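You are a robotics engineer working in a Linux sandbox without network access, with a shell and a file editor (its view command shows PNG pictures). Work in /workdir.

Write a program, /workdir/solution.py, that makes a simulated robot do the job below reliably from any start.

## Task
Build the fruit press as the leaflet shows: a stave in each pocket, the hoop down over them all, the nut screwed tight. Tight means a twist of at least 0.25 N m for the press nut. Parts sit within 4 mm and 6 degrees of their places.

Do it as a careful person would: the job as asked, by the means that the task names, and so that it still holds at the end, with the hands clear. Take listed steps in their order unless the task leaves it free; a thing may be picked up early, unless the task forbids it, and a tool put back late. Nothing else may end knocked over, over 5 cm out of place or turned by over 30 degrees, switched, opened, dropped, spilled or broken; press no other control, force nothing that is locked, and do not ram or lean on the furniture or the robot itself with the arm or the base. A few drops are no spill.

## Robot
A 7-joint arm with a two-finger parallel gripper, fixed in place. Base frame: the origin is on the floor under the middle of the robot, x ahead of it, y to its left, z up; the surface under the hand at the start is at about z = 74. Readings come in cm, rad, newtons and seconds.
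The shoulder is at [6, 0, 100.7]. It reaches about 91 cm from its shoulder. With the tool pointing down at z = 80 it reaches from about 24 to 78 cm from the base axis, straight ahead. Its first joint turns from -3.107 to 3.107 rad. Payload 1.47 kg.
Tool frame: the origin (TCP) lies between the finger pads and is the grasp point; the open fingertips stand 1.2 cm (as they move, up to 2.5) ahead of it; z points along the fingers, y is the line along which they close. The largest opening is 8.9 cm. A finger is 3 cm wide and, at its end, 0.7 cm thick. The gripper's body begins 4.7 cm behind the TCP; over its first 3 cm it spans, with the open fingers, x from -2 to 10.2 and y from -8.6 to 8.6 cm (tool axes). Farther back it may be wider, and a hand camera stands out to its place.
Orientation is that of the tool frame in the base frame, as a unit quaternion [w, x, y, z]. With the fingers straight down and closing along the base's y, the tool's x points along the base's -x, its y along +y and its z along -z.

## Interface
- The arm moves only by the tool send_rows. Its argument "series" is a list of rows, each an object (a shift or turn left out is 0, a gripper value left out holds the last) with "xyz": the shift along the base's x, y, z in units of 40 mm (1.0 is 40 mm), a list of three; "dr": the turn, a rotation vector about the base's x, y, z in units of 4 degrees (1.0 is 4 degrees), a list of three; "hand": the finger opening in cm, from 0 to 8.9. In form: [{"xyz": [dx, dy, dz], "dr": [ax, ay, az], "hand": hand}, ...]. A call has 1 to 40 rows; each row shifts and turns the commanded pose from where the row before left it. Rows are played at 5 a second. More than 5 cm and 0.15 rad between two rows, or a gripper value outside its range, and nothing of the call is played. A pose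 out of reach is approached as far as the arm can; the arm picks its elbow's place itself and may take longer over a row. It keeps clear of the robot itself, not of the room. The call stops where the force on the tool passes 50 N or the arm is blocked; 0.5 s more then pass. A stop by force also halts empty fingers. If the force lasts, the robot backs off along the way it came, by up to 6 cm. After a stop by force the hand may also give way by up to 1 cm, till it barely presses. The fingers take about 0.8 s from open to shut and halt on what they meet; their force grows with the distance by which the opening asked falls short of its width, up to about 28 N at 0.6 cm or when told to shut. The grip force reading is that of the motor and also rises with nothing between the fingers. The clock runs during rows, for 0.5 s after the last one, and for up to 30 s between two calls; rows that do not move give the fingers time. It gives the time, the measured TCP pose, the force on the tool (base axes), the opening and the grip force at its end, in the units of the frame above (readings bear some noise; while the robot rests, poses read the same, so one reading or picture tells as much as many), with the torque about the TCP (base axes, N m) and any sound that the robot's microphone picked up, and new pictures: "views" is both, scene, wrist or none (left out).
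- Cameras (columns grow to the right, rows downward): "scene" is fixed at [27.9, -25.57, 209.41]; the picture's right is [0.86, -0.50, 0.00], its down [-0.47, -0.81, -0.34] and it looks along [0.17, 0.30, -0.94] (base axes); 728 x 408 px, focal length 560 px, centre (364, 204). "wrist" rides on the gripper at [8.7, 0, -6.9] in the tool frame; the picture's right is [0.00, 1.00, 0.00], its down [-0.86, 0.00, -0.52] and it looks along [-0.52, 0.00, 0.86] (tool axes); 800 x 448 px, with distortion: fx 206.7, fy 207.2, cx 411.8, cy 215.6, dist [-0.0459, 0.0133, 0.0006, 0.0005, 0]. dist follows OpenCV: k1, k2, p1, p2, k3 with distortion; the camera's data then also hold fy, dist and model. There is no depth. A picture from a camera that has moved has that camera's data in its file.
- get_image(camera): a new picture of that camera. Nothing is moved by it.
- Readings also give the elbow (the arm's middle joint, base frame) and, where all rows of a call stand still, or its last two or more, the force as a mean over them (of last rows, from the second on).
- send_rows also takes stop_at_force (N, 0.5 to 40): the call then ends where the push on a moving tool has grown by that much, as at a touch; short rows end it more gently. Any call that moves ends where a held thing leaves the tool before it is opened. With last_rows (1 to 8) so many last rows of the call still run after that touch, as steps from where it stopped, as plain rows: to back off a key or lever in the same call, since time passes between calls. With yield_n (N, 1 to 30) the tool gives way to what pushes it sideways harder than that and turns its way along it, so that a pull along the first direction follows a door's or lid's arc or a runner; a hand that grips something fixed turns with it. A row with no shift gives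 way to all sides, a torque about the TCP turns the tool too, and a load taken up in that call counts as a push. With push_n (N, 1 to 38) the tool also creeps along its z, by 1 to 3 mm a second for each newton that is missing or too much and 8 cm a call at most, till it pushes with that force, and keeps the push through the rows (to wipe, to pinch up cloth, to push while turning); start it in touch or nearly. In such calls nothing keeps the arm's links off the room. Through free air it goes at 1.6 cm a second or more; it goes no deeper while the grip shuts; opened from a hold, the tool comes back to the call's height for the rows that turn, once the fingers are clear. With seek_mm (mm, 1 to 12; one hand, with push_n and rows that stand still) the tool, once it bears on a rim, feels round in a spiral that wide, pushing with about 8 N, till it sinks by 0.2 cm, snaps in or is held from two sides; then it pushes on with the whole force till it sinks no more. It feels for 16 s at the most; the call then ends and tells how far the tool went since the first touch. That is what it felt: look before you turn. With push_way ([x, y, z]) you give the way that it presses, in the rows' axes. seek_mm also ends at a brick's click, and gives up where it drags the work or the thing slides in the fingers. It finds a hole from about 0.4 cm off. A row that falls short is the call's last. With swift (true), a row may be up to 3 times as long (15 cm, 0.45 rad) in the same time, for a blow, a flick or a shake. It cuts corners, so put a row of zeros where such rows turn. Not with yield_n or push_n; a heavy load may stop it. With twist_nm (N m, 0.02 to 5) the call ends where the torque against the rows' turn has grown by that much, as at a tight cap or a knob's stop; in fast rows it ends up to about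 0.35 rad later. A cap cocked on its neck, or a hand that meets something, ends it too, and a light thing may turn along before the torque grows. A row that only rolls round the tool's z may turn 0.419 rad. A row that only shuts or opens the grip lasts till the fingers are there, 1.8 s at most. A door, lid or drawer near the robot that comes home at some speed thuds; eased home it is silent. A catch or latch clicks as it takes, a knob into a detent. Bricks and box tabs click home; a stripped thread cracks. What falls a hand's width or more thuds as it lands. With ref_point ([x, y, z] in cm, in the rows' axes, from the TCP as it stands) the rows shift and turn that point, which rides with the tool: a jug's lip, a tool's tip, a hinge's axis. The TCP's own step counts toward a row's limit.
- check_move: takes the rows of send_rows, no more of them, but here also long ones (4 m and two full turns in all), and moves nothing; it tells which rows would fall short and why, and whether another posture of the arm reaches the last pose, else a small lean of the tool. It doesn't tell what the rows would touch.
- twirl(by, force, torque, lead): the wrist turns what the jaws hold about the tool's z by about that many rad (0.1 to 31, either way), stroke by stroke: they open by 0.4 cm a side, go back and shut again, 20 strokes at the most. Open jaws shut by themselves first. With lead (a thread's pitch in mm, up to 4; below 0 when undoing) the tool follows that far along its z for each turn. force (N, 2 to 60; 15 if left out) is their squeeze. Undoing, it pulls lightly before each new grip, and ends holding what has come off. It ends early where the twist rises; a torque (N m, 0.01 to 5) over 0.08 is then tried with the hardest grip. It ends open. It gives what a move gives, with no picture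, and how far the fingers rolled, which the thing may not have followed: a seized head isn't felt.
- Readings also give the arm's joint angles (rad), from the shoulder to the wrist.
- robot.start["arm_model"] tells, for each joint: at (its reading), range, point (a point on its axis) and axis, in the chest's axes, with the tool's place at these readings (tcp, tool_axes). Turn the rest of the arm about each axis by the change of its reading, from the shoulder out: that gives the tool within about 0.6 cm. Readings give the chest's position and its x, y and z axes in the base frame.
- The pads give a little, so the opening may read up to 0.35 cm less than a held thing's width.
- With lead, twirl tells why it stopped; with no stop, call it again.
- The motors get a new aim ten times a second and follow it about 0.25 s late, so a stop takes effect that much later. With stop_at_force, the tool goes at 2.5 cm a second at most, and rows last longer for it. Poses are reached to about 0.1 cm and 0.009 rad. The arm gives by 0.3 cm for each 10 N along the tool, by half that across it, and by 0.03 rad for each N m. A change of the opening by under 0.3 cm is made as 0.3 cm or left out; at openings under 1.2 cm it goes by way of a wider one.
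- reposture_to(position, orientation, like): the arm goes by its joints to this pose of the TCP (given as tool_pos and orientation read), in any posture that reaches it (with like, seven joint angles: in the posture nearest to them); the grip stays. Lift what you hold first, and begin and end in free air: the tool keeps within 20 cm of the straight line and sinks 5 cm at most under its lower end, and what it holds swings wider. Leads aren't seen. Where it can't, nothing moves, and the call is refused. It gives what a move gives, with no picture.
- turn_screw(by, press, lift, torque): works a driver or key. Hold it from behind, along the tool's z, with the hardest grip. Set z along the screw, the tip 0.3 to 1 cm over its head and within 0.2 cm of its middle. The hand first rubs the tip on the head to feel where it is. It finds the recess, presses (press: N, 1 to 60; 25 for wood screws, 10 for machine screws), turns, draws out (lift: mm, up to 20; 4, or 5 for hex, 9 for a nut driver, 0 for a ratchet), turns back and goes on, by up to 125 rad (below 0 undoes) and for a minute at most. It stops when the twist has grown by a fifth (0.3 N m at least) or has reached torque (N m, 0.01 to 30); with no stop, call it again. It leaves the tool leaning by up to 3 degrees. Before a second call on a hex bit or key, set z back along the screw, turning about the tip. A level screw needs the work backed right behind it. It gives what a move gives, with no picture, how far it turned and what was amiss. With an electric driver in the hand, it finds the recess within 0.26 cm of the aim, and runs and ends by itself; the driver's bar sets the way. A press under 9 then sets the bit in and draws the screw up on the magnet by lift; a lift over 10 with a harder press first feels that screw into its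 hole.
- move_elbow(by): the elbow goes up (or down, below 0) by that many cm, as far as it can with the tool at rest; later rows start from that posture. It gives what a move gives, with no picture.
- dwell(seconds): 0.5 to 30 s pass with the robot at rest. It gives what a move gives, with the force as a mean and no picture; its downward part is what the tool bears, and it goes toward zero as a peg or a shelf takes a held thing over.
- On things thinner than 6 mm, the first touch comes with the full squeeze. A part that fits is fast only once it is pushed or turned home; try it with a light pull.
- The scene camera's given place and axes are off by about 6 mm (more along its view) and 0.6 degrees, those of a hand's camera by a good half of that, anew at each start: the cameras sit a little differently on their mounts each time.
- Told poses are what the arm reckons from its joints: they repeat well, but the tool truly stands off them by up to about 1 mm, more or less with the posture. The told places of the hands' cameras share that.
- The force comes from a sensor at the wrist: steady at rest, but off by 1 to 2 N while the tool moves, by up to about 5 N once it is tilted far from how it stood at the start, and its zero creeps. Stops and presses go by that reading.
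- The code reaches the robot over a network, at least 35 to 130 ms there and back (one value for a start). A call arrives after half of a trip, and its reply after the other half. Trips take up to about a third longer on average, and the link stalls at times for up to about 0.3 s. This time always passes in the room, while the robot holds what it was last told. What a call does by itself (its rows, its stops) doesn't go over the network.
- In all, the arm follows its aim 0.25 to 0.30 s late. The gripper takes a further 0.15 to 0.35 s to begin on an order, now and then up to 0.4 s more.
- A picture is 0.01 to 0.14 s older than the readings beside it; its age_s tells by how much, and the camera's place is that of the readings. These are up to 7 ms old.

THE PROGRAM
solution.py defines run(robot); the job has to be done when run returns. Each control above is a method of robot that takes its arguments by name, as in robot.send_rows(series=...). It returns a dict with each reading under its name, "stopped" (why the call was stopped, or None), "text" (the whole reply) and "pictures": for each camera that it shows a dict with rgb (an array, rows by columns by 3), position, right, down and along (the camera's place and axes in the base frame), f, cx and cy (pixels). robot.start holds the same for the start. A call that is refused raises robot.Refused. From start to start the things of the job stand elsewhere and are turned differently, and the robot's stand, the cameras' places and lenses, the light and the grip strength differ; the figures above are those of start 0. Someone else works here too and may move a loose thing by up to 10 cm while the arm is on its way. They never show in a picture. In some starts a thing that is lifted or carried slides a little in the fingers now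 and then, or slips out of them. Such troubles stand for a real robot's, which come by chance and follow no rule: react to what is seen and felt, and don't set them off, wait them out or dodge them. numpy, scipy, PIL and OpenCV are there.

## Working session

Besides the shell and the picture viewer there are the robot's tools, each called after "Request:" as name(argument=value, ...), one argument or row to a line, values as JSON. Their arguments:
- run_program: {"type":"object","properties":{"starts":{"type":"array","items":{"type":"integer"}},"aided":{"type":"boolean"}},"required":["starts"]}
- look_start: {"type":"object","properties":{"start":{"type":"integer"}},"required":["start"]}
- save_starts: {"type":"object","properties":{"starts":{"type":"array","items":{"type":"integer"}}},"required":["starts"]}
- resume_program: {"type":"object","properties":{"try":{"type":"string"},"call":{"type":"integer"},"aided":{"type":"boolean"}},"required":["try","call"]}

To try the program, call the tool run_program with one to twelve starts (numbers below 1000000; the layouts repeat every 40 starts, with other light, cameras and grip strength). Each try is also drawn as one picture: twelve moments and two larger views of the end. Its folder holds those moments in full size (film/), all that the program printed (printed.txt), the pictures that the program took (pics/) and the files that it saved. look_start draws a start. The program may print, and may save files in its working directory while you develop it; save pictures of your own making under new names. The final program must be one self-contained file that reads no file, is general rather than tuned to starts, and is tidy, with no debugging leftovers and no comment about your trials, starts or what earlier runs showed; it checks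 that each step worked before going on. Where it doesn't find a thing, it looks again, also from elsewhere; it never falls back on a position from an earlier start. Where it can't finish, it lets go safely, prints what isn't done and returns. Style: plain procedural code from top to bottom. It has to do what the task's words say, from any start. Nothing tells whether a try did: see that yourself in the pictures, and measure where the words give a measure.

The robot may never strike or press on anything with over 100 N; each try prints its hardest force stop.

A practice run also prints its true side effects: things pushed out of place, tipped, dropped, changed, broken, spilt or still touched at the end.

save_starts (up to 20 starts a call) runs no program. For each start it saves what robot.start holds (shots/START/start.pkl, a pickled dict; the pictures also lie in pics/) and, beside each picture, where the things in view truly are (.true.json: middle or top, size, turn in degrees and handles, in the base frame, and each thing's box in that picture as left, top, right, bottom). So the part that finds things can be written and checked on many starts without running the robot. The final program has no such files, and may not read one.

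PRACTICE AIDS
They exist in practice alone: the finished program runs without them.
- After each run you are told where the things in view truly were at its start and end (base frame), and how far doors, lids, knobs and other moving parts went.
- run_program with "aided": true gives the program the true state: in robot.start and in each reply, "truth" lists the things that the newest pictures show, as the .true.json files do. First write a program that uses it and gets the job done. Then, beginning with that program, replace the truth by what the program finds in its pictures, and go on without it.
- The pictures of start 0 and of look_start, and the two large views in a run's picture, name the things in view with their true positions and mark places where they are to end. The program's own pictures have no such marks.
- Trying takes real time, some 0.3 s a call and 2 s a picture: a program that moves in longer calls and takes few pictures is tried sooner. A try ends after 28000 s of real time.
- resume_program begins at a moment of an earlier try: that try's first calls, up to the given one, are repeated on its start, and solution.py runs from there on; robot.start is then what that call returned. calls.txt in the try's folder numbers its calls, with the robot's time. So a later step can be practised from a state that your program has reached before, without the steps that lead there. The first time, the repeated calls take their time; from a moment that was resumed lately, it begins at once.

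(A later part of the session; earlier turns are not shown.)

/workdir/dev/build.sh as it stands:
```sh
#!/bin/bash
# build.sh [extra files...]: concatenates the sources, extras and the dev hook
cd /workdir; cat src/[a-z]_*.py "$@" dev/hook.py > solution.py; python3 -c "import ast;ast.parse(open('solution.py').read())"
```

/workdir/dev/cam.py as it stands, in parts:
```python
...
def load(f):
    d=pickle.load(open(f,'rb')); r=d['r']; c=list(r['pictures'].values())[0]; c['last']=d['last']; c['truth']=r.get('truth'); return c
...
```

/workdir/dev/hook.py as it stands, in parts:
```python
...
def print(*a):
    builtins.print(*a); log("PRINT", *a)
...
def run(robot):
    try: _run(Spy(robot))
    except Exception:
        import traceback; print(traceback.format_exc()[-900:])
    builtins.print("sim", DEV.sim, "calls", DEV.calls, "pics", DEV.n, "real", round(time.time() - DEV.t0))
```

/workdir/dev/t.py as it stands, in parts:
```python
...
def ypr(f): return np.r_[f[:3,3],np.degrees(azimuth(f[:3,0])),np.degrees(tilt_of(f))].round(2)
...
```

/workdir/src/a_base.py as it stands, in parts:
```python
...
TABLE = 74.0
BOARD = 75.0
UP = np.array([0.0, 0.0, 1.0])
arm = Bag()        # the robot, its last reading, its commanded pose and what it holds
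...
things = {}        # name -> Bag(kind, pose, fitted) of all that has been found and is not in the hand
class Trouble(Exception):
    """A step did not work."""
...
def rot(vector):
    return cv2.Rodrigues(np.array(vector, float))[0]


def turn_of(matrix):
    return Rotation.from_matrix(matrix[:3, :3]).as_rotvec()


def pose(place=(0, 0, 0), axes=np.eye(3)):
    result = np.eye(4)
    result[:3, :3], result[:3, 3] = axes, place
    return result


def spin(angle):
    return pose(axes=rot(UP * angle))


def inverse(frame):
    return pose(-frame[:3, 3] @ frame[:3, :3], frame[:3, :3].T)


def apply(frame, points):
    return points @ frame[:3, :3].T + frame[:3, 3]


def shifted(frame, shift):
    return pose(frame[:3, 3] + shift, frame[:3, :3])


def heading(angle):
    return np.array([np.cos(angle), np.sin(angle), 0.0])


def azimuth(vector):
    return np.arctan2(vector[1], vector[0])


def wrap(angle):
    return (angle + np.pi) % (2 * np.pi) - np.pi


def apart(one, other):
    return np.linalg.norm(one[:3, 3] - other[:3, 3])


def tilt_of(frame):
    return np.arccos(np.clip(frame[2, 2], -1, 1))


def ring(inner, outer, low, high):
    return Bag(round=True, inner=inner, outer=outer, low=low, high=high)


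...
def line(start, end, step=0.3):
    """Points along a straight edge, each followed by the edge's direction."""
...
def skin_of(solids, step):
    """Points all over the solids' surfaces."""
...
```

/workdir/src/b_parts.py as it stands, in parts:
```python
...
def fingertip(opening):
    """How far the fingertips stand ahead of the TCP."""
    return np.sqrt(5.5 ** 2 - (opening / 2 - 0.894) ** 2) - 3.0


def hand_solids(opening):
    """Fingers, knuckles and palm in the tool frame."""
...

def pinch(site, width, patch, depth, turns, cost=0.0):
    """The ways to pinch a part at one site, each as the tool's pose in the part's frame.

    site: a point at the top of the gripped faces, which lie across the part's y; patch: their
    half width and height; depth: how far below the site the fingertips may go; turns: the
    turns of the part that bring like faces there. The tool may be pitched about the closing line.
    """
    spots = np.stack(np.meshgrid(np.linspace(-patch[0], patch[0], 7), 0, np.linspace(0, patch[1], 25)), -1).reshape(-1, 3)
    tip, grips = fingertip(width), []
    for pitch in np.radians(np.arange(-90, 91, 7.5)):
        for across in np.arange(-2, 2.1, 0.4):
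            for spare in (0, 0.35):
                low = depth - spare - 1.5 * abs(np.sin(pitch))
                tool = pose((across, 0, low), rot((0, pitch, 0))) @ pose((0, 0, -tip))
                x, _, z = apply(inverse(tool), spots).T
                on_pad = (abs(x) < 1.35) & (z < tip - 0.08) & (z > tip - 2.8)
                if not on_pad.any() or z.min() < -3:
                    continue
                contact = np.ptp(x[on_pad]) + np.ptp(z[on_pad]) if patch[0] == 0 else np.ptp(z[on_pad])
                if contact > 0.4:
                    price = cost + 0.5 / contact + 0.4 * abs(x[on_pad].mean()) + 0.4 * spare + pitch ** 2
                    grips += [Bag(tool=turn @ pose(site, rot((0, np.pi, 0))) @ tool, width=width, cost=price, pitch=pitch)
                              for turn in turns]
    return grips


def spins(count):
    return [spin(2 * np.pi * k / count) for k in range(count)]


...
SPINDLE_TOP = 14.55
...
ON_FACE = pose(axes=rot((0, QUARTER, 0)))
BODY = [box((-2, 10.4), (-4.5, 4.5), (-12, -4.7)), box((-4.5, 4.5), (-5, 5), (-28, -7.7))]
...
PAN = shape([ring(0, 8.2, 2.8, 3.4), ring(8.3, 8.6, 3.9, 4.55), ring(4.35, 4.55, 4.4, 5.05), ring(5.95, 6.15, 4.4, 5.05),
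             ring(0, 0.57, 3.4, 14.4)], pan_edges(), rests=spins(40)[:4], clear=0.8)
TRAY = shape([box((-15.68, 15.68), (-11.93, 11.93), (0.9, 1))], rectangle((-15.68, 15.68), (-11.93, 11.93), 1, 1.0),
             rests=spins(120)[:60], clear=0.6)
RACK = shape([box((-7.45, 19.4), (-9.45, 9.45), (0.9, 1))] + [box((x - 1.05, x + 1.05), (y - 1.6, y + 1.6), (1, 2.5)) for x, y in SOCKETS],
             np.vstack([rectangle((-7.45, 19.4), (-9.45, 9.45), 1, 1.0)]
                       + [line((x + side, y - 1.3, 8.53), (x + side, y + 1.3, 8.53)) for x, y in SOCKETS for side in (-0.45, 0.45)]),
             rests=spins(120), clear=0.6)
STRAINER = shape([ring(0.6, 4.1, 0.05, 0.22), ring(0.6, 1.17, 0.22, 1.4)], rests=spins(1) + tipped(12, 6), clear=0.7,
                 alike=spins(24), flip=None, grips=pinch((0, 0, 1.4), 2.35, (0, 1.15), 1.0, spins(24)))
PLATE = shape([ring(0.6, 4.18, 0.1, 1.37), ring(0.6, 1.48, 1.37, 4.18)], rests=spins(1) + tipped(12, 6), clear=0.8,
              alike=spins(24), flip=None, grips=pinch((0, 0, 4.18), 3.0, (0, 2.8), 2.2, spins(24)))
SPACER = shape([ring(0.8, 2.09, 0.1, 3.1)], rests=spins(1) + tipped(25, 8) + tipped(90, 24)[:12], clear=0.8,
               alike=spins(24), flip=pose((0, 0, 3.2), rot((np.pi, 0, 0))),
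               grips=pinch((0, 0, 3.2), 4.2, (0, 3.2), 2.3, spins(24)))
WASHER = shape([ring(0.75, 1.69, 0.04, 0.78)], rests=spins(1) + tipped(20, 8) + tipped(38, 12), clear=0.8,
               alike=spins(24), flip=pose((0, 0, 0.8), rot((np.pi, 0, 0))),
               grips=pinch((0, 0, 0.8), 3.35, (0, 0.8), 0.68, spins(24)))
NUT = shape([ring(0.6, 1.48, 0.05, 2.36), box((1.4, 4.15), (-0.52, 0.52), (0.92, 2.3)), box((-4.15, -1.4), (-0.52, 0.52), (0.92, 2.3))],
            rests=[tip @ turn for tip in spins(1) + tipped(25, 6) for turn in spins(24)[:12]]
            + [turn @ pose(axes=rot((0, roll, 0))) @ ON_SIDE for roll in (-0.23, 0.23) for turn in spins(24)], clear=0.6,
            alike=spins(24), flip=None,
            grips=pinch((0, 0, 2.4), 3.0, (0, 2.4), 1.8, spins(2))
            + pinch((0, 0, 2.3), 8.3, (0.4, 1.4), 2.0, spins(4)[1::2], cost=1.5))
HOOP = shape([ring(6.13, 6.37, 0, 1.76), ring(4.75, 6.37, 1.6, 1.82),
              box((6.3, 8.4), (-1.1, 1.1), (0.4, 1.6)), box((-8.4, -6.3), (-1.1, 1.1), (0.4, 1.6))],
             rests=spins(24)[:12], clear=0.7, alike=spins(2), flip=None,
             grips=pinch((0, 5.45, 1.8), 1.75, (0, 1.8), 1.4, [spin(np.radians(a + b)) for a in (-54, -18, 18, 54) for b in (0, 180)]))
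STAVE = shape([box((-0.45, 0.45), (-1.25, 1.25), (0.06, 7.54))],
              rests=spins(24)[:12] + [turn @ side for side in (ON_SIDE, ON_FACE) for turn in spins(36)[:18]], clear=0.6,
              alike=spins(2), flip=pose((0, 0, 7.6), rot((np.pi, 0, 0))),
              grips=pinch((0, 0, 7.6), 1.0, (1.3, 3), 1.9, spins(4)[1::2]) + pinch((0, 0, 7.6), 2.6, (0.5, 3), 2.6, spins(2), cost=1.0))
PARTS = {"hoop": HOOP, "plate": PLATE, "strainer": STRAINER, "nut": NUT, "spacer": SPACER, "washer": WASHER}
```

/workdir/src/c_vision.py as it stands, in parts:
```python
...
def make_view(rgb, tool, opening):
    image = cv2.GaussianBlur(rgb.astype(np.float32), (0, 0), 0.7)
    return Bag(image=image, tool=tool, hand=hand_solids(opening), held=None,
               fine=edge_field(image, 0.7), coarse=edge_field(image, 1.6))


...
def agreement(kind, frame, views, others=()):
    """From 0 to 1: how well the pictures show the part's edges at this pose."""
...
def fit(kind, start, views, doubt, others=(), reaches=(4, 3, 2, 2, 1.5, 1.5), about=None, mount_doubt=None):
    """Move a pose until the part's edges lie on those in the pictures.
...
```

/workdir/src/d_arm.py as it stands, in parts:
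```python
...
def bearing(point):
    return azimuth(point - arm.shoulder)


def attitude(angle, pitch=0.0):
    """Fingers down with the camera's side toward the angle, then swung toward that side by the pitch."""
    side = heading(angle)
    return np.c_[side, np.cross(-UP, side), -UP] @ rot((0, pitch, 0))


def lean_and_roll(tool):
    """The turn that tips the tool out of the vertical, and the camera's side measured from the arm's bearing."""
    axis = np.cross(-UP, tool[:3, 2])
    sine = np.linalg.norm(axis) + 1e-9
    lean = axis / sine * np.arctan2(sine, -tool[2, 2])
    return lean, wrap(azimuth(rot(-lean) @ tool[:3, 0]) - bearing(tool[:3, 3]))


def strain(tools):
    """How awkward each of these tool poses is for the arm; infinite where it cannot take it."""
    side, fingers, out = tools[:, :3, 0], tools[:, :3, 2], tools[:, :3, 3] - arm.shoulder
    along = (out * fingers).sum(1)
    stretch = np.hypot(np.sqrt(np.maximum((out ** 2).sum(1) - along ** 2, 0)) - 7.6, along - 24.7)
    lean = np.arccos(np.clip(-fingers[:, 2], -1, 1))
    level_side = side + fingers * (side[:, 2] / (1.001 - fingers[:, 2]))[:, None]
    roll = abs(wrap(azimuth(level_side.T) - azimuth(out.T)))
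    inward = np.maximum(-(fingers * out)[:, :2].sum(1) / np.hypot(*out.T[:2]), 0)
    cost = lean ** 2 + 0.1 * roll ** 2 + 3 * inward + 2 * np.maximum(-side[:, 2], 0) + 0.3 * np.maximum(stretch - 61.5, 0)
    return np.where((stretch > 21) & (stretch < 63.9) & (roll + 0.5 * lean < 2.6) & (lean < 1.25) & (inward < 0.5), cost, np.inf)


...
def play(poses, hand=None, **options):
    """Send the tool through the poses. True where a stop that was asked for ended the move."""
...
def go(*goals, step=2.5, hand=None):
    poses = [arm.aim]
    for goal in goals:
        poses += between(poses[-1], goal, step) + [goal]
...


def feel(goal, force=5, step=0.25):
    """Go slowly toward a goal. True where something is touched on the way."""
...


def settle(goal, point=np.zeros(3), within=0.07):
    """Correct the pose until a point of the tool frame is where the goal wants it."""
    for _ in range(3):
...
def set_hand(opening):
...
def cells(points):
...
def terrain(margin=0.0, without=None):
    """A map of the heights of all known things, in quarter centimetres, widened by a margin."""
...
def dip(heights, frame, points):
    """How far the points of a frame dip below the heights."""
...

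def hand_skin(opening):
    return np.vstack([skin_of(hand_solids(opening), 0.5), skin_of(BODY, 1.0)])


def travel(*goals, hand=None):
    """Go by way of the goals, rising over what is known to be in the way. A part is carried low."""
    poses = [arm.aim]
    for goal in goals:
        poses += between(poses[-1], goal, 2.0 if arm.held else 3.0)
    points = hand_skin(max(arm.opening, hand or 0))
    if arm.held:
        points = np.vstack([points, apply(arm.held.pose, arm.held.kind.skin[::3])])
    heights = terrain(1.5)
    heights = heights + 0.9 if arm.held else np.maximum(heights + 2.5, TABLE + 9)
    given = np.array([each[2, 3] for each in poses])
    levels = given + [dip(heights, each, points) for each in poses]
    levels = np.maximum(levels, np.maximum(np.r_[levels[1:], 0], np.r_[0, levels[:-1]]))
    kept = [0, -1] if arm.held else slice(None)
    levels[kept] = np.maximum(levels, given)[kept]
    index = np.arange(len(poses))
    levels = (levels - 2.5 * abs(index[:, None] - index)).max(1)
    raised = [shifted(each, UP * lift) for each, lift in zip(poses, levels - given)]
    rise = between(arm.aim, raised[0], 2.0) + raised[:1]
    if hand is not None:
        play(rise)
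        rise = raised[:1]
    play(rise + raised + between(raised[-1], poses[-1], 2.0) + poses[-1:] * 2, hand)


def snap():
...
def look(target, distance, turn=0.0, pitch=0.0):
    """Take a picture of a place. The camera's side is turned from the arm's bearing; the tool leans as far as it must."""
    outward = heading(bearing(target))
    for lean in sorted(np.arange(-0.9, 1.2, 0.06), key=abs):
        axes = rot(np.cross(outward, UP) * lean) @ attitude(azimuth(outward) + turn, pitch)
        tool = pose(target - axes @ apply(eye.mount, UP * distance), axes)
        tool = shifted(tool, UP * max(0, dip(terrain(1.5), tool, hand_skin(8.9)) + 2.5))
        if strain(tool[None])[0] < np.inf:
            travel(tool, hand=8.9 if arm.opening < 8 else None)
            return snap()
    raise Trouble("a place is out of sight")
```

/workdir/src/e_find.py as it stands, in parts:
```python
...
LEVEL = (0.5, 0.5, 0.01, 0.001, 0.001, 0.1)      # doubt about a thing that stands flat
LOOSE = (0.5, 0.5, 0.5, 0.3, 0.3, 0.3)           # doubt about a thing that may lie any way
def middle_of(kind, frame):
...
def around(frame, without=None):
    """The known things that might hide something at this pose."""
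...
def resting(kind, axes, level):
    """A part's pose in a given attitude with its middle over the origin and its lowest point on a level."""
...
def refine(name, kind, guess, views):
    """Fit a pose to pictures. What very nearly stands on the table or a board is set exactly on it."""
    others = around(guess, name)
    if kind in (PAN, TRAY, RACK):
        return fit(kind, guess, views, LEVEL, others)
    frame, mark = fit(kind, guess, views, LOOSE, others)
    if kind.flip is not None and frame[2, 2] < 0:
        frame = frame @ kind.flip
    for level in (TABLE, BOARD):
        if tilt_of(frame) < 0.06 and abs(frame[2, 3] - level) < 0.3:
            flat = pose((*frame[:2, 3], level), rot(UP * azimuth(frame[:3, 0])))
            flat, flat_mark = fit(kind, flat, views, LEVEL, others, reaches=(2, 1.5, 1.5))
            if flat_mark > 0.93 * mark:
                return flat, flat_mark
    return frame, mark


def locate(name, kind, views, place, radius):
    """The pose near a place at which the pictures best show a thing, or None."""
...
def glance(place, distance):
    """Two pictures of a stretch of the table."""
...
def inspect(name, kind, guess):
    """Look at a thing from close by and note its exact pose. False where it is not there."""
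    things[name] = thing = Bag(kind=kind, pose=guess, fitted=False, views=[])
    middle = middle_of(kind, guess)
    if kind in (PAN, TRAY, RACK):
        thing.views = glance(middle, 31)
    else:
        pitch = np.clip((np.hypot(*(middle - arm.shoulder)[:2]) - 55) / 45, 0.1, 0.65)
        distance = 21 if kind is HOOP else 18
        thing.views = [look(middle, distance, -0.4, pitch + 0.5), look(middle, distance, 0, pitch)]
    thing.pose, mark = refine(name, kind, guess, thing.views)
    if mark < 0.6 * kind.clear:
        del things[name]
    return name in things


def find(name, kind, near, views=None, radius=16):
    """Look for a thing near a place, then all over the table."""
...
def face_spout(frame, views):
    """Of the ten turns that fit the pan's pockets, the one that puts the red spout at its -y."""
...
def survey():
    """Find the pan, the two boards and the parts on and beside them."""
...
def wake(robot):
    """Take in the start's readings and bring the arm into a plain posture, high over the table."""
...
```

```bash
cd /workdir; python3 - <<'E'
s=open('src/b_parts.py').read()
a=s.index('def pinch('); b=s.index('def spins(')
s=s[:a]+'''def pinch(site, width, patch, depth, turns, seating=(), centring=0.4):
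    """The ways to pinch a part at one site, each with the tool's pose in the part's frame.

    site: a point at the top of the gripped faces, which lie across the part's y; patch: their
    half width and height; depth: how far below the site the fingertips may go; turns: the turns
    of the part that bring like faces there. The tool may be pitched about the closing line;
    seating is the range of pitches, in degrees, with which the part can be put in its place.
    """
    spots = np.stack(np.meshgrid(np.linspace(-patch[0], patch[0], 7), 0, np.linspace(0, patch[1], 25)), -1).reshape(-1, 3)
    brim = np.linspace((-4, 0, 0.1), (4, 0, 0.1), 81)
    tip, grips = fingertip(width), []
    for degrees in np.arange(-90, 91, 7.5):
        pitch = np.radians(degrees)
        for across in np.arange(-2, 2.1, 0.25):
            for spare in (0, 0.35):
                tool = pose((across, 0, depth - spare - 1.5 * abs(np.sin(pitch))), rot((0, pitch, 0))) @ pose((0, 0, -tip))
                x, _, z = apply(inverse(tool), spots).T
                on_pad = (abs(x) < 1.35) & (z < tip - 0.08) & (z > tip - 2.8)
                contact = np.ptp(z[on_pad]) + (patch[0] == 0) * np.ptp(x[on_pad]) if on_pad.any() else 0
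                if contact < 0.4 or z.min() < -3:
                    continue
                x, _, z = apply(inverse(tool), brim).T
                beside = brim[(abs(x) < 1.5) & (z < tip), 0]
                lopsided = abs(beside.mean()) if len(beside) and abs(degrees) < 65 else 0.5
                cost = 0.5 / contact + centring * lopsided + 0.4 * spare + pitch ** 2
                seats = bool(seating) and seating[0] <= degrees <= seating[1]
                grips += [Bag(tool=turn @ pose(site, rot((0, np.pi, 0))) @ tool, width=width, cost=cost, pitch=pitch, seats=seats)
                          for turn in turns]
    return grips


'''+s[b:]
s=s.replace("1.0, spins(24)))","1.0, spins(24), (-15, 60)))").replace("2.2, spins(24)))","2.2, spins(24), (-15, 60)))").replace("2.3, spins(24)))","2.3, spins(24), (-23, 60)))").replace("0.68, spins(24)))","0.68, spins(24), (-23, 60)))")
s=s.replace("1.8, spins(2))\n","1.8, spins(2), (0, 0))\n").replace(", cost=1.5))","))").replace(", cost=1.0))","))").replace("1.9, spins(4)[1::2])","1.9, spins(4)[1::2], (0, 0))")
s=s.replace("1.4, [spin(np.radians(a + b)) for a in (-54, -18, 18, 54) for b in (0, 180)]))","1.4,\n                         [spin(np.radians(a + b)) for a in (-54, -18, 18, 54) for b in (0, 180)], (-23, 60), centring=2.5))")
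s=s.replace("alike=spins(24), flip=None,\n            grips=pinch((0, 0, 2.4)","alike=spins(2), flip=None,\n            grips=pinch((0, 0, 2.4)")
open('src/b_parts.py','w').write(s)
s=open('src/e_find.py').read()
s=s.replace('''    if kind.flip is not None and frame[2, 2] < 0:
        frame = frame @ kind.flip
''','')
s=s.replace("fitted=False, views=[])\n    find(\"tray\"","fitted=False, views=rack.views)\n    find(\"tray\"")
open('src/e_find.py','w').write(s)
s=open('src/d_arm.py').read()
s=s.replace('''def hand_skin(opening):
    return np.vstack([skin_of(hand_solids(opening), 0.5), skin_of(BODY, 1.0)])
''','''def hand_skin(*openings, held=None):
    """Points all over the hand at these openings, and over what it holds."""
    clouds = [skin_of(hand_solids(opening), 0.5) for opening in openings] + [skin_of(BODY, 1.0)]
    return np.vstack(clouds + ([apply(held.pose, held.kind.skin[::3])] if held else []))
''')
s=s.replace('''    points = hand_skin(max(arm.opening, hand or 0))
    if arm.held:
        points = np.vstack([points, apply(arm.held.pose, arm.held.kind.skin[::3])])
''','''    points = hand_skin(arm.opening, hand or arm.opening, held=arm.held)
''')
s=s.replace('''    outward = heading(bearing(target))
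''','''    outward, heights, points = heading(bearing(target)), terrain(1.5), hand_skin(8.9, held=arm.held)
''').replace("dip(terrain(1.5), tool, hand_skin(8.9))","dip(heights, tool, points)").replace("hand=8.9 if arm.opening < 8 else None","hand=8.9 if arm.opening < 8 and not arm.held else None")
open('src/d_arm.py','w').write(s)
E
cat > src/f_handle.py <<'E'

# ---------------------------------------------------------------- taking a part

def easiest(grip, goals):
    """The goals for a part in this grip that the arm can reach and rise from, the easiest first."""
    tools = np.array(goals) @ grip.tool
    costs = strain(tools) + strain(pose(8 * UP) @ tools)
    return [goals[index] for index in np.argsort(costs) if costs[index] < np.inf]


def free_spots(name):
    """Places on the boards with room to set a part down and take it afresh, the nearest first."""
    kind, heights = things[name].kind, terrain(1.5, without=name)
    spots = [apply(things["rack"].pose, np.array([14.5, y, 1])) for y in (0, -4.5, 4.5)]
    spots += [apply(things["tray"].pose, np.array([x, y, 1])) for x in (-10, -5, 0, 5, 10) for y in (-6, 0, 6)]
    footprint = skin_of([ring(0, np.hypot(*kind.skin.T[:2]).max(), 0, 0.1)], 0.5)
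    spots = [spot for spot in spots if dip(heights, pose(spot), footprint) < 0.3 and 33 < np.hypot(*(spot - arm.shoulder)[:2]) < 66]
    return sorted(spots, key=lambda spot: np.linalg.norm(spot - things[name].pose[:3, 3]))


def set_down_goals(kind, grip, spots):
    """Upright poses at the spots; a squat part may be let go leaning, as it rights itself."""
    ease = np.clip(grip.pitch, -0.35, 0.35) if kind in (NUT, SPACER) and abs(grip.pitch) > 0.8 else 0
    leaning = resting(kind, pose(axes=rot(-ease * grip.tool[:3, 1])), 0)
    return [pose(spot) @ turn @ leaning for spot in spots for turn in spins(12)]


def plan(name, seat):
    """Choose a grip and where to take the part: its seat if that grip allows, else a free spot.

    Returns the part's pose as the grip counts it, the grip, the goal, and whether that is the seat.
    """
    thing, pan = things[name], things["pan"].pose
    kind, heights = thing.kind, terrain(0.25, without=name)
    frames = [thing.pose] + ([] if kind.flip is None else [thing.pose @ kind.flip])
    choices = [(frame, grip) for frame in frames for grip in kind.grips]
    tools = np.array([frame @ grip.tool for frame, grip in choices])
    costs = (strain(tools) + strain(tools @ pose(-7 * UP))) / 2 + [grip.cost for _, grip in choices]
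    costs += sum(1.0 / (1 + np.linalg.norm(tools - failed, axis=(1, 2))) for failed in arm.failed_grips)
    order = [index for index in np.argsort(costs) if costs[index] < np.inf]
    skins = {grip.width: hand_skin(grip.width, min(grip.width + 1.6, 8.9)) for grip in {g.width: g for g in kind.grips}.values()}
    for to_seat in (True, False):
        spots = [] if to_seat else free_spots(name)[:5]
        for index in order:
            frame, grip = choices[index]
            if (to_seat and not grip.seats) or dip(heights, tools[index], skins[grip.width]) > -0.04:
                continue
            if to_seat:
                goals = easiest(grip, [pan @ seat @ turn for turn in kind.alike])
            else:
                goals = easiest(grip, set_down_goals(kind, grip, spots)) if spots else []
                goals = [goal for goal in goals[:20] if dip(heights, goal @ grip.tool, skins[grip.width]) < -0.04]
            if goals:
                return frame, grip, goals[0], to_seat
    raise Trouble("no grip reaches it")


def take(name, frame, grip):
    """Pick a part up, after a last look at it."""
    thing = things[name]
    travel(frame @ grip.tool @ pose(-7 * UP), hand=min(grip.width + 1.6, 8.9))
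    view, others = snap(), around(frame, name)
    frame, _ = fit(thing.kind, frame, thing.views + [view], LEVEL if tilt_of(frame) < 0.01 else LOOSE, others, reaches=(3, 2, 1.5, 1.5))
    if agreement(thing.kind, frame, [view], others) < 0.5 * thing.kind.clear:
        raise Trouble("it is no longer where it was")
    thing.pose, tool = frame, frame @ grip.tool
    arm.failed_grips.append(tool)
    go(tool @ pose(-3 * UP))
    if feel(tool, 6, 0.3) and apart(arm.tool, tool) > 0.3:
        raise Trouble("the fingers met something on the way to it")
    go(tool)
    settle(tool)
    set_hand(0)
    if abs(arm.opening - grip.width) > 0.5:
        raise Trouble("the fingers missed it")
    error = inverse(tool) @ arm.tool
    in_hand = inverse(grip.tool @ pose(error[:3, 3] * (1, 0, 1), rot(turn_of(error) * (0, 1, 0))))
    arm.held = Bag(name=name, kind=thing.kind, pose=in_hand, width=arm.opening)
    del things[name]
    go(shifted(arm.aim, UP * (2.2 if thing.kind is STAVE else 1.2)), step=0.7)
    arm.failed_grips.pop()


def tool_for(goal):
    return goal @ inverse(arm.held.pose)


def held_height():
    return (arm.tool @ arm.held.pose)[2, 3]


def measure_held(view):
    """Fit how the part sits between the pads, which leave it free to slide and to turn about the closing line."""
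    held = arm.held
    pads = view.tool @ pose((0, 0, fingertip(held.width) - 0.8))
    doubt = (0.3, 0.05, 0.3, 0.02, 0.05, 0.08 if held.kind is HOOP else 0.02)
    start = view.tool @ held.pose
    frame, mark = fit(held.kind, start, [view], doubt, around(start), reaches=(4, 3, 2, 2), about=pads)
    if mark < 0.8 * held.kind.clear:
        for slide in np.ndindex(3, 3, 3):
            x, z, pitch = (np.array(slide) - 1) * (0.4, 0.4, 0.12)
            moved = pads @ pose((x, 0, z), rot((0, pitch, 0))) @ inverse(pads) @ start
            other, other_mark = fit(held.kind, moved, [view], doubt, around(start), reaches=(6, 4, 3, 2, 2), about=pads)
            if other_mark > mark + 0.05:
                frame, mark = other, other_mark
    held.pose = inverse(view.tool) @ frame


def let_go(spare=0.9):
    """Open the fingers a little and rise clear of the part."""
    width, arm.held = arm.opening, None
    set_hand(min(width + spare, 8.9))
    go(shifted(arm.aim, 3 * UP), step=1.0)


def set_down(goal):
    """Stand the held part on a free spot."""
    name, kind = arm.held.name, arm.held.kind
    travel(tool_for(shifted(goal, 1.5 * UP)))
    measure_held(snap())
    go(tool_for(shifted(goal, 0.5 * UP)))
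    feel(tool_for(shifted(goal, -0.4 * UP)), 3, 0.1)
    let_go(1.6)
    things[name] = Bag(kind=kind, pose=pose((*goal[:2, 3], BOARD), rot(UP * azimuth(goal[:3, 0]))), fitted=False, views=[])


# ---------------------------------------------------------------- putting a part in its place

def move_pan(frame):
    """Note a new pose of the pan and of all that sits in it."""
    change = frame @ inverse(things["pan"].pose)
    for name, thing in things.items():
        if name == "pan" or thing.fitted:
            thing.pose = change @ thing.pose


def pan_is_there(view):
    pan = things["pan"].pose
    frame, mark = fit(PAN, pan, [view], (0.1, 0.1, 0.005, 0.0005, 0.0005, 0.01), around(pan, "pan"), reaches=(4, 3, 2, 1.5))
    if mark > 0.55 * PAN.clear:
        move_pan(frame)
    return mark > 0.55 * PAN.clear


def refind_pan():
    centre = things["pan"].pose[:3, 3]
    views = glance(centre + 4 * UP, 36)
    frame, _ = refine("pan", PAN, things["pan"].pose, views)
    if agreement(PAN, frame, views, around(frame, "pan")) < 0.6 * PAN.clear:
        frame = locate("pan", PAN, views, centre, 16)
    if frame is None:
        raise Trouble("the pan is no longer to be seen")
    move_pan(frame)
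    views = [look(frame[:3, 3] + 4 * UP, 28, turn, 0.3) for turn in (-1.5, 0, 1.5)]
    move_pan(face_spout(fit(PAN, frame, views, LEVEL, around(frame, "pan"))[0], views))


def way_round(start, end):
    """Waypoints for a stave that keep it outside the pan on its way to the end."""
    centre = things["pan"].pose[:3, 3] * (1, 1, 0)
    (first, distance), (last, radius) = ((azimuth(each[:3, 3] - centre), np.hypot(*(each[:3, 3] - centre)[:2])) for each in (start, end))
    sweep = wrap(last - first)
    sweep = np.sign(sweep) * max(0, abs(sweep) - np.arccos(min(1, radius / distance)))
    angles = last - np.linspace(sweep, 0, int(abs(sweep) / 0.5) + 2)
    return [pose(centre + radius * heading(angle) + UP * end[2, 3], end[:3, :3]) for angle in angles]


def hover(seat, above):
    """Carry the held part to a pose given from its seat, and look at how it and the pan stand."""
    for _ in range(3):
        goal = things["pan"].pose @ above @ seat
        way = way_round(arm.tool @ arm.held.pose, goal) if arm.held.kind is STAVE else [goal]
        travel(*[tool_for(each) for each in way])
        view = snap()
        if pan_is_there(view):
            measure_held(view)
            return
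        refind_pan()
    raise Trouble("the pan does not stay in its place")


def insert(goal, mouth, entry, offsets):
    """Lower the held part until it is `entry` cm into an opening at the height `mouth`, trying beside it where it lands on the edge."""
    for offset in offsets:
        aim = shifted(goal, offset + UP * (mouth - goal[2, 3]))
        above = tool_for(shifted(aim, 0.45 * UP))
        go(shifted(arm.aim, UP * max(0, above[2, 3] - arm.aim[2, 3])), above, step=1.5)
        settle(above, arm.held.pose[:3, 3])
        feel(tool_for(shifted(aim, -UP * (entry + 0.15))), 4, 0.12)
        if held_height() < mouth - entry:
            return
    go(shifted(arm.aim, UP))
    raise Trouble("it does not go in")


def lower(height):
    """Slide the entered part on down to a height, giving way to what pushes it sideways."""
    for _ in range(4):
        if not feel(shifted(arm.aim, UP * (height - held_height())), 5, 0.25) or held_height() < height + 0.3:
            return
        sideways = arm.force * (1, 1, 0)
        go(shifted(arm.aim, 0.1 * UP + 0.1 * sideways / max(np.linalg.norm(sideways), 2)))


def spiral(step):
    return [np.zeros(3)] + [turns * step * heading(2 * np.pi * k / count) for turns, count in ((1, 6), (2, 10)) for k in range(count)]


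def put_stave(seat):
    outward = seat[:3, 3] * (1, 1, 0) / 5.2
    hover(seat, pose(5.3 * outward + 2.4 * UP))
    goal = things["pan"].pose @ seat
    outward = things["pan"].pose[:3, :3] @ outward
    along = np.cross(UP, outward)
    go(tool_for(shifted(goal, 2.4 * UP + 5.3 * outward)), tool_for(shifted(goal, 2.4 * UP)), step=1.2)
    insert(goal, goal[2, 3] + 1.7, 0.4, [a * along + b * outward for b in (0, 0.2, -0.2) for a in (0, 0.14, -0.14, 0.28, -0.28)])
    lower(goal[2, 3] + 0.05)
    let_go(0.5)


def put_hoop(seat):
    hover(seat, pose(UP * (SPINDLE_TOP + 0.9 - seat[2, 3])))
    goal = things["pan"].pose @ seat
    go(tool_for(shifted(goal, UP * (held_height() - goal[2, 3]))))
    insert(goal, goal[2, 3] + 1.6, 0.6, spiral(0.2))
    lower(goal[2, 3])
    let_go(1.0)


def put_on_spindle(seat):
    """Thread a part on the spindle and take it down as far as the hand has room; from there it slides."""
    hover(seat, pose(UP * (SPINDLE_TOP + 0.9 - seat[2, 3])))
    goal = things["pan"].pose @ seat
    insert(goal, TABLE + SPINDLE_TOP, 0.8, spiral(0.15))
    room = dip(terrain(), tool_for(goal), hand_skin(arm.opening, arm.opening + 0.9))
    lower(goal[2, 3] + max(0.05, min(room + 0.3, SPINDLE_TOP - seat[2, 3] - 1)))
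    let_go()


def turned(frame, angle):
    """A pose turned about the spindle."""
    axis = pose(things["pan"].pose[:3, 3])
    return axis @ spin(angle) @ inverse(axis) @ frame


def stroke():
    """Turn the nut clockwise by half a turn, pressing lightly. True where the twist has begun to rise."""
    return play([turned(arm.aim, -np.pi * k / 15) for k in range(1, 16)], push_n=5, twist_nm=0.2)


def regrip():
    """Let go of the nut, turn the wrist back over its wings and grip it again."""
    held, arm.held = arm.held, None
    gripped = pose((*tool_on_axis(held)[:2], arm.tool[2, 3]), attitude(azimuth(arm.tool[:3, 0]) + np.pi))
    set_hand(held.width + 1.2)
    go(shifted(arm.aim, 2.6 * UP), shifted(gripped, 2.6 * UP))
    if feel(gripped, 6, 0.4) and apart(arm.tool, gripped) > 0.5:
        raise Trouble("the fingers met the nut's wings")
    settle(gripped)
    set_hand(0)
    if abs(arm.opening - held.width) > 0.4:
        raise Trouble("the fingers missed the nut")
    arm.held = held


def tool_on_axis(held):
    return things["pan"].pose[:3, 3]


def tighten():
    """Turn on in small steps until the wrist feels the nut's twist. False where it does not come."""
    for _ in range(14):
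        play([turned(arm.aim, -np.radians(2))] + [turned(arm.aim, -np.radians(2))] * 2)
        if arm.torque[2] > 0.4:
            return True
    return False


def put_nut(seat):
    hover(seat, pose(UP * (SPINDLE_TOP + 0.9 - seat[2, 3])))
    goal = things["pan"].pose @ seat
    insert(goal, TABLE + SPINDLE_TOP, 0.3, spiral(0.15))
    for _ in range(24):
        if stroke() and tighten():
            let_go(1.2)
            return
        regrip()
    raise Trouble("it does not screw down")


def seated(name, kind, seat):
    """Look whether a part that was just let go sits in its place, and note where it is."""
    goal = things["pan"].pose @ seat
    go(shifted(arm.aim, 2 * UP))
    view, others = snap(), around(goal)
    doubt = (0.08, 0.08, 0.5, 0.02, 0.02, 0.1)
    fits = [fit(kind, shifted(goal, UP * lift), [view], doubt, others) for lift in (0, 0.5, 1, 1.5)]
    frame, mark = max(fits, key=lambda entry: entry[1])
    good = mark > 0.5 * kind.clear and apart(frame, goal) < 0.35
    things[name] = Bag(kind=kind, pose=goal if good else frame, fitted=good, views=[])
    return good

E
cat > src/z_run.py <<'E'

# ---------------------------------------------------------------- the job

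def next_stave():
    """The loose stave nearest to the pan; where none is known, one that has still to be found."""
    loose = [name for name, thing in things.items() if thing.kind is STAVE and not thing.fitted]
    if loose:
        return min(loose, key=lambda name: apart(things[name].pose, things["pan"].pose))
    return next(name for name in (f"stave {number}" for number in range(10)) if name not in things)


def withdraw():
    """After a mishap, let go of what is not held fast and rise."""
    if not arm.held:
        play([arm.aim], min(arm.opening + 1.0, 8.9))
    play([shifted(arm.aim, UP * lift) for lift in (1, 2, 4, 6, 6)])


def install(name, kind, seat, put):
    """Bring one part to its seat (a pose in the pan's frame), starting over after a mishap."""
    last_seen, sure = things["pan"].pose[:3, 3], True
    arm.failed_grips = []
    for _ in range(7):
        try:
            if not arm.held:
                if name in things:
                    last_seen = middle_of(kind, things[name].pose)
                if not (name in things and ((sure and things[name].views) or inspect(name, kind, things[name].pose))):
                    find(name, kind, last_seen)
                frame, grip, goal, to_seat = plan(name, seat)
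                take(name, frame, grip)
                if not to_seat:
                    set_down(goal)
                    continue
                place = inverse(things["pan"].pose) @ goal
            put(place)
            if kind is NUT or seated(name, kind, place):
                return
            print(f"{name}: it does not sit in its place")
        except Trouble as trouble:
            print(f"{name}: {trouble}")
            last_seen, sure = arm.tool[:3, 3], False
            withdraw()
    raise Trouble(f"the {name} is not in its place")


def run(robot):
    try:
        wake(robot)
        survey()
        install("strainer", STRAINER, pose((0, 0, 3.4)), put_on_spindle)
        install("plate", PLATE, pose((0, 0, 4.8)), put_on_spindle)
        for turn in spins(10):
            install(next_stave(), STAVE, turn @ pose((5.2, 0, 3.4)), put_stave)
        install("hoop", HOOP, pose((0, 0, 9.4)), put_hoop)
        install("spacer", SPACER, pose((0, 0, 9.0)), put_on_spindle)
        install("washer", WASHER, pose((0, 0, 12.2)), put_on_spindle)
        pan = things["pan"].pose
        install("nut", NUT, spin(bearing(pan[:3, 3]) + 1.5 - azimuth(pan[:3, 0])) @ pose((0, 0, 13.0)), put_nut)
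        go(shifted(arm.aim, 8 * UP))
        print("The press is built.")
    except Trouble as trouble:
        print(f"Not done: {trouble}")
E
sed -i 's/^exec(.*$/exec("".join(open(f).read() for f in sorted(glob.glob("\/workdir\/src\/[a-z]_*.py"))),globals())/' dev/t.py
cat >> dev/t.py <<'E'
KN={'pan':PAN,'rack':RACK,'tray':TRAY,**PARTS}
def kindof(n): return STAVE if n.startswith('stave') else KN[n]
def rec(d,i,restore=True):
    r=pickle.load(open(f'{d}/v{i:03d}.pkl','rb')); vars(eye).update(r['eye']); arm.shoulder=r['shoulder']
    v=make_view(r['rgb'],r['tool'],r['opening']); v.rgb=r['rgb']; v.truth=r['truth']; v.call=r['call']
    if r['held']: v.held=Bag(name=r['held'][0],kind=kindof(r['held'][0]),pose=r['held'][1],width=r['opening'])
    if restore:
        things.clear()
        for n,p in r['things'].items(): things[n]=Bag(kind=kindof(n),pose=p,fitted=False,views=[])
    return v
E
cat > /tmp/b.py <<'E'
exec(open('/workdir/dev/t.py').read())
arm.failed_grips=[]
for d in ('runs/014_start6','runs/014_start9'):
    rec(d,22); pan=things['pan'].pose
    for n,seat in (('strainer',pose((0,0,3.4))),('plate',pose((0,0,4.8))),('stave 0',pose((5.2,0,3.4))),('hoop',pose((0,0,9.4))),('spacer',pose((0,0,9))),('washer',pose((0,0,12.2))),('nut',spin(bearing(pan[:3,3])+1.5-azimuth(pan[:3,0]))@pose((0,0,13.)))):
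        t=time.time()
        try:
            f,g,goal,ts=plan(n,seat); tl=f@g.tool
            print(n,'pitch',round(np.degrees(g.pitch)),'w',g.width,ts,'pick',tl[:3,3],np.degrees(np.linalg.norm(lean_and_roll(tl)[0])).round(),np.degrees(lean_and_roll(tl)[1]).round(),'place',ypr(goal),np.degrees(np.linalg.norm(lean_and_roll(goal@g.tool)[0])).round(),np.degrees(lean_and_roll(goal@g.tool)[1]).round(),round(time.time()-t,1))
        except Trouble as e: print(n,e,time.time()-t)
        del things[n]
E
python3 /tmp/b.py
```

```text
strainer pitch 15 w 2.35 True pick [79.23   1.023 78.194] 15.0 -1.0 place [57.96 18.94 77.39 15.8   0.06] 15.0 -4.0 0.0
plate pitch 30 w 3.0 True pick [88.026 -7.31  79.866] 30.0 5.0 place [57.96 18.94 78.79 15.8   0.06] 30.0 -4.0 0.0
stave 0 pitch 0 w 1.0 True pick [44.106 29.54  83.182] 0.0 -84.0 place [62.42 21.6  77.39 30.8   0.06] 0.0 -80.0 0.0
hoop pitch 45 w 1.75 True pick [88.581  2.43  78.229] 45.0 -27.0 place [  57.96   18.95   83.39 -149.2     0.06] 45.0 34.0 0.0
spacer pitch -7 w 4.2 True pick [68.374  0.243 77.81 ] 12.0 -16.0 place [ 57.96  18.95  82.99 120.8    0.06] 8.0 86.0 0.1
washer pitch 22 w 3.35 True pick [74.941 -5.913 77.815] 11.0 52.0 place [ 57.96  18.95  86.19 -29.2    0.06] 22.0 -4.0 0.0
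nut no grip reaches it 0.0441889762878418
strainer pitch 0 w 2.35 True pick [68.921 12.558 77.898] 0.0 4.0 place [55.19 29.76 77.43 17.13  0.04] 0.0 1.0 0.0
plate pitch 7 w 3.0 True pick [77.367  3.878 79.622] 7.0 -3.0 place [55.19 29.77 78.83 32.13  0.04] 7.0 1.0 0.0
stave 0 pitch 0 w 1.0 True pick [29.304 39.04  83.207] 0.0 66.0 place [  51.65   25.95   77.43 -132.87    0.04] 0.0 -72.0 0.0
hoop pitch 15 w 1.75 True pick [78.274 13.433 78.239] 15.0 -38.0 place [  55.19   29.77   83.43 -132.87    0.04] 15.0 38.0 0.0
spacer pitch -7 w 4.2 True pick [57.772 11.887 77.891] 18.0 -14.0 place [ 55.19  29.77  83.03 -57.87   0.04] 7.0 -89.0 0.1
washer no grip reaches it 0.04922175407409668
nut pitch 0 w 3.0 True pick [67.564 -2.771 78.073] 0.0 49.0 place [ 55.19  29.77  87.03 117.11   0.04] 0.0 86.0 0.0
```

```bash
cd /workdir; python3 - <<'E'
s=open('src/b_parts.py').read()
s=s.replace("def pinch(site, width, patch, depth, turns, seating=(), centring=0.4):","def pinch(site, width, patch, depth, turns, seating=(), least=0.4, centring=0.4):")
s=s.replace("if contact < 0.4 or","if contact < least or")
s=s.replace("+ pinch((0, 0, 2.3), 8.3, (0.4, 1.4), 2.0, spins(4)[1::2]))","+ pinch((0, 0, 2.3), 8.3, (0.4, 1.4), 2.0, spins(4)[1::2], least=0.7)\n            + pinch((0, 0, 2.3), 8.3, (1.2, 1.4), 2.3, [spin(a) for a in (1.35, 1.79, -1.35, -1.79)], least=2.2))")
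s=s.replace("""with which the part can be put in its place.
""","""with which the part can be put in its place;
    least is the shortest stretch of the faces that the pads must cover.
""")
open('src/b_parts.py','w').write(s)
E
cat > /tmp/b.py <<'E'
exec(open('/workdir/dev/t.py').read())
arm.failed_grips=[]
def show(n,seat):
    t=time.time()
    try:
        f,g,goal,ts=plan(n,seat); tl=f@g.tool
        print(n,ypr(f),'pitch',round(np.degrees(g.pitch)),'w',g.width,ts,'pick',tl[:3,3],np.degrees(np.linalg.norm(lean_and_roll(tl)[0])).round(),np.degrees(lean_and_roll(tl)[1]).round(),'place',ypr(goal),np.degrees(np.linalg.norm(lean_and_roll(goal@g.tool)[0])).round(),np.degrees(lean_and_roll(goal@g.tool)[1]).round(),round(time.time()-t,1))
    except Trouble as e: print(n,ypr(things[n].pose),e,round(time.time()-t,1))
V=[rec('runs/014_start9',i) for i in (21,22)]; things['washer'].pose=refine('washer',WASHER,things['washer'].pose,V)[0]; print(ypr(things['tray'].pose)); show('washer',pose((0,0,12.2)))
rec('runs/014_start6',22); pan=things['pan'].pose
for n in ('strainer','plate','hoop','spacer','washer'): del things[n]
seat=spin(bearing(pan[:3,3])+1.5-azimuth(pan[:3,0]))@pose((0,0,13.))
show('nut',seat); p0=things['nut'].pose; m=pose(middle_of(NUT,p0)); print(p0[:3,2])
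for a in range(30,360,45):
    things['nut'].pose=m@spin(np.radians(a))@inverse(m)@p0; show('nut',seat)
del things['nut']
for k in range(10): del things[f'stave {k}']
for a in range(0,180,45):
    things['s']=Bag(kind=STAVE,pose=pose((50,0,0))@resting(STAVE,spin(np.radians(a))@ON_FACE,74)); show('s',pose((5.2,0,3.4)))
E
python3 /tmp/b.py
```

```text
[75.55  9.84 74.01 44.35  0.04]
washer [87.78  6.54 74.85 -1.55  7.88] no grip reaches it 0.0
nut [ 76.7  -16.97  75.38 -42.64  86.78] no grip reaches it 0.1
[-0.666 -0.744  0.056]
nut [ 76.14 -16.69  75.38 -12.64  86.78] no grip reaches it 0.0
nut [ 75.24 -16.86  75.38  32.36  86.78] no grip reaches it 0.0
nut [ 74.72 -17.62  75.38  77.36  86.78] no grip reaches it 0.0
nut [ 74.89 -18.52  75.38 122.36  86.78] no grip reaches it 0.0
nut [ 75.65 -19.04  75.38 167.36  86.78] no grip reaches it 0.1
nut [  76.55  -18.87   75.38 -147.64   86.78] no grip reaches it 0.1
nut [  77.07  -18.11   75.38 -102.64   86.78] no grip reaches it 0.1
nut [ 76.9  -17.21  75.38 -57.64  86.78] no grip reaches it 0.1
s [46.2   0.   74.45  0.   90.  ] no grip reaches it 0.0
s [47.31 -2.69 74.45 45.   90.  ] no grip reaches it 0.1
s [50.   -3.8  74.45 90.   90.  ] no grip reaches it 0.1
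s [ 52.69  -2.69  74.45 135.    90.  ] no grip reaches it 0.1
```

```bash
cd /workdir; cat >> dev/t.py <<'E'
def why(name):
    thing=things[name]; kind=thing.kind; heights=terrain(0.25,without=name)
    frames=[thing.pose]+([] if kind.flip is None else [thing.pose@kind.flip]); ch=[(f,g) for f in frames for g in kind.grips]
    tools=np.array([f@g.tool for f,g in ch]); c=strain(tools)+strain(tools@pose(-7*UP)); ok=np.where(c<np.inf)[0]
    sk={w:hand_skin(w,min(w+1.6,8.9)) for w in {g.width for g in kind.grips}}
    d=np.array([dip(heights,tools[i],sk[ch[i][1].width]) for i in ok]); print(name,len(ch),len(ok),'clear',(d<-0.04).sum(),np.sort(d)[:3],sorted({(ch[i][1].width,round(np.degrees(ch[i][1].pitch))) for i in ok[d<-0.04]}),len(free_spots(name)))
    return ch,ok[d<-0.04],sk,heights
E
cat > /tmp/c.py <<'E'
exec(open('/workdir/dev/t.py').read())
V=[rec('runs/014_start9',i) for i in (21,22)]; things['washer'].pose=refine('washer',WASHER,things['washer'].pose,V)[0]; why('washer'); print(apply(inverse(things['tray'].pose),things['washer'].pose[:3,3]),things['tray'].pose[:3,:3].T@things['washer'].pose[:3,2])
rec('runs/014_start6',22)
for n in ('strainer','plate','hoop','spacer','washer'): del things[n]
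why('nut'); del things['nut']
for k in range(10): del things[f'stave {k}']
things['s']=Bag(kind=STAVE,pose=pose((50,0,0))@resting(STAVE,ON_FACE,74)); ch,ok,sk,h=why('s')
for i in ok[::8]:
    g=ch[i][1]; G=easiest(g,set_down_goals(STAVE,g,free_spots('s')[:5])); print(round(np.degrees(g.pitch)),len(G),[round(dip(h,x@g.tool,sk[g.width]),2) for x in G[:3]])
E
python3 /tmp/c.py
```

```text
washer 4368 74 clear 0 [0.069 0.084 0.095] [] 3
[  6.44  -10.918   0.833] [-0.086  0.106  0.991]
nut 2380 257 clear 4 [-0.198 -0.084 -0.076] [(8.3, -82), (8.3, -75), (8.3, -22), (8.3, 75)] 0
s 5240 162 clear 19 [-0.312 -0.312 -0.254] [(2.6, -90), (2.6, -82), (2.6, -75), (2.6, -68), (2.6, 60), (2.6, 68), (2.6, 75), (2.6, 82), (2.6, 90)] 0Traceback (most recent call last):
  File "/tmp/c.py", line 9, in <module>
    g=ch[i][1]; G=easiest(g,set_down_goals(STAVE,g,free_spots('s')[:5])); print(round(np.degrees(g.pitch)),len(G),[round(dip(h,x@g.tool,sk[g.width]),2) for x in G[:3]])
                  ~~~~~~~^^^^^^^^^^^^^^^^^^^^^^^^^^^^^^^^^^^^^^^^^^^^^^^
  File "<string>", line 783, in easiest
ValueError: matmul: Input operand 1 has a mismatch in its core dimension 0, with gufunc signature (n?,k),(k,m?)->(n?,m?) (size 4 is different from 0)
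```

```bash
cd /workdir; python3 - <<'E'
s=open('src/f_handle.py').read()
a=s.index('def free_spots'); b=s.index('def set_down_goals')
s=s[:a]+'''def free_spots(name):
    """Flat places on and between the boards with room to set a part down and take it afresh, the handiest first."""
    thing, heights = things[name], terrain(without=name)
    boards = np.vstack([apply(things[board].pose, things[board].kind.edges[:, :3]) for board in ("rack", "tray")])
    hull = cv2.convexHull(boards[:, :2].astype(np.float32))
    footprint = skin_of([ring(0, np.hypot(*thing.kind.skin.T[:2]).max() + 1.5, 0, 0.1)], 0.5)
    spots = []
    for reach in np.arange(40, 69, 3.5):
        for angle in np.arange(-1.6, 1.6, 0.07):
            spot = arm.shoulder * (1, 1, 0) + reach * heading(angle)
            if cv2.pointPolygonTest(hull, spot[:2].tolist(), True) > 5:
                under = heights[cells(footprint + spot)]
                if np.ptp(under) < 0.3 and under.max() < BOARD + 0.3:
                    spots.append(spot + UP * under.max())
    spots.sort(key=lambda spot: np.linalg.norm(spot - thing.pose[:3, 3]))
    return [spot for count, spot in enumerate(spots) if count % 3 == 0][:10]


'''+s[b:]
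s=s.replace("free_spots(name)[:5]","free_spots(name)")
s=s.replace("pose=pose((*goal[:2, 3], BOARD), rot(UP * azimuth(goal[:3, 0])))","pose=pose(goal[:3, 3], rot(UP * azimuth(goal[:3, 0])))")
open('src/f_handle.py','w').write(s)
s=open('src/d_arm.py').read()
s=s.replace("    inward = np.maximum(-(fingers * out)[:, :2].sum(1) / np.hypot(*out.T[:2]), 0)\n","    overhang = np.maximum(np.hypot(*(out - 24.7 * fingers).T[:2]) - np.maximum(np.hypot(*out.T[:2]), 48), 0)\n")
s=s.replace("3 * inward","0.12 * overhang").replace("(inward < 0.5)","(overhang < 12)")
open('src/d_arm.py','w').write(s)
s=open('src/e_find.py').read()
s=s.replace("if tilt_of(frame) < 0.06 and abs(frame[2, 3] - level) < 0.3:","if tilt_of(frame) < 0.25 and abs(frame[2, 3] - level) < 0.5:")
s=s.replace("if flat_mark > 0.93 * mark:","if flat_mark > 0.93 * mark and abs(dip(terrain(without=name), flat, kind.skin)) < 0.3:")
open('src/e_find.py','w').write(s)
E
python3 /tmp/b.py
```

```text
[75.55  9.84 74.01 44.35  0.04]
washer [87.71  6.55 75.   -1.55  0.  ] pitch 38 w 3.35 True pick [87.223  6.568 77.972] 37.0 -6.0 place [55.19 29.77 86.23 32.13  0.04] 37.0 1.0 0.0
nut [ 76.7  -16.97  75.38 -42.64  86.78] pitch -22 w 8.3 False pick [ 75.614 -18.81   77.252] 65.0 54.0 place [ 66.82   4.89  73.95 180.     0.  ] 22.0 -93.0 0.0
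[-0.666 -0.744  0.056]
nut [ 76.14 -16.69  75.38 -12.64  86.78] no grip reaches it 0.0
nut [ 75.24 -16.86  75.38  32.36  86.78] no grip reaches it 0.0
nut [ 74.72 -17.62  75.38  77.36  86.78] no grip reaches it 0.0
nut [ 74.89 -18.52  75.38 122.36  86.78] no grip reaches it 0.0
nut [ 75.65 -19.04  75.38 167.36  86.78] no grip reaches it 0.1
nut [  76.55  -18.87   75.38 -147.64   86.78] pitch -22 w 8.3 False pick [ 75.055 -17.346  77.252] 65.0 -52.0 place [ 66.82   4.89  73.95 180.     0.  ] 22.0 -93.0 0.1
nut [  77.07  -18.11   75.38 -102.64   86.78] pitch -22 w 8.3 False pick [ 74.936 -18.092  77.252] 65.0 -6.0 place [ 66.82   4.89  73.95 180.     0.  ] 22.0 -93.0 0.1
nut [ 76.9  -17.21  75.38 -57.64  86.78] pitch -22 w 8.3 False pick [ 75.379 -18.704  77.252] 65.0 39.0 place [ 66.82   4.89  73.95 180.     0.  ] 22.0 -93.0 0.1
s [46.2   0.   74.45  0.   90.  ] pitch 68 w 2.6 False pick [53.537  0.    76.996] 22.0 0.0 place [63.27 36.71 73.94 30.    0.  ] 67.0 -3.0 0.1
s [52.69  2.69 74.45 45.   90.  ] pitch -22 w 2.6 False pick [47.122 -2.878 76.401] 67.0 49.0 place [ 67.83  28.37  73.94 -60.     0.  ] 22.0 94.0 0.1
s [50.   -3.8  74.45 90.   90.  ] pitch -45 w 2.6 False pick [50.     4.018 76.957] 45.0 -95.0 place [72.38 14.86 73.94 90.    0.  ] 45.0 -101.0 0.1
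s [ 52.69  -2.69  74.45 135.    90.  ] pitch -22 w 2.6 False pick [47.122  2.878 76.401] 67.0 -49.0 place [69.8   9.66 73.94 90.    0.  ] 22.0 -97.0 0.1
```

```bash
cd /workdir; sed -i 's/traceback.format_exc()\[-900:\])/traceback.format_exc()[-400:])/' dev/hook.py; dev/build.sh; rm -f runs/014_start{2,14,30,33}/v*.pkl
```

```text
(no output)
```

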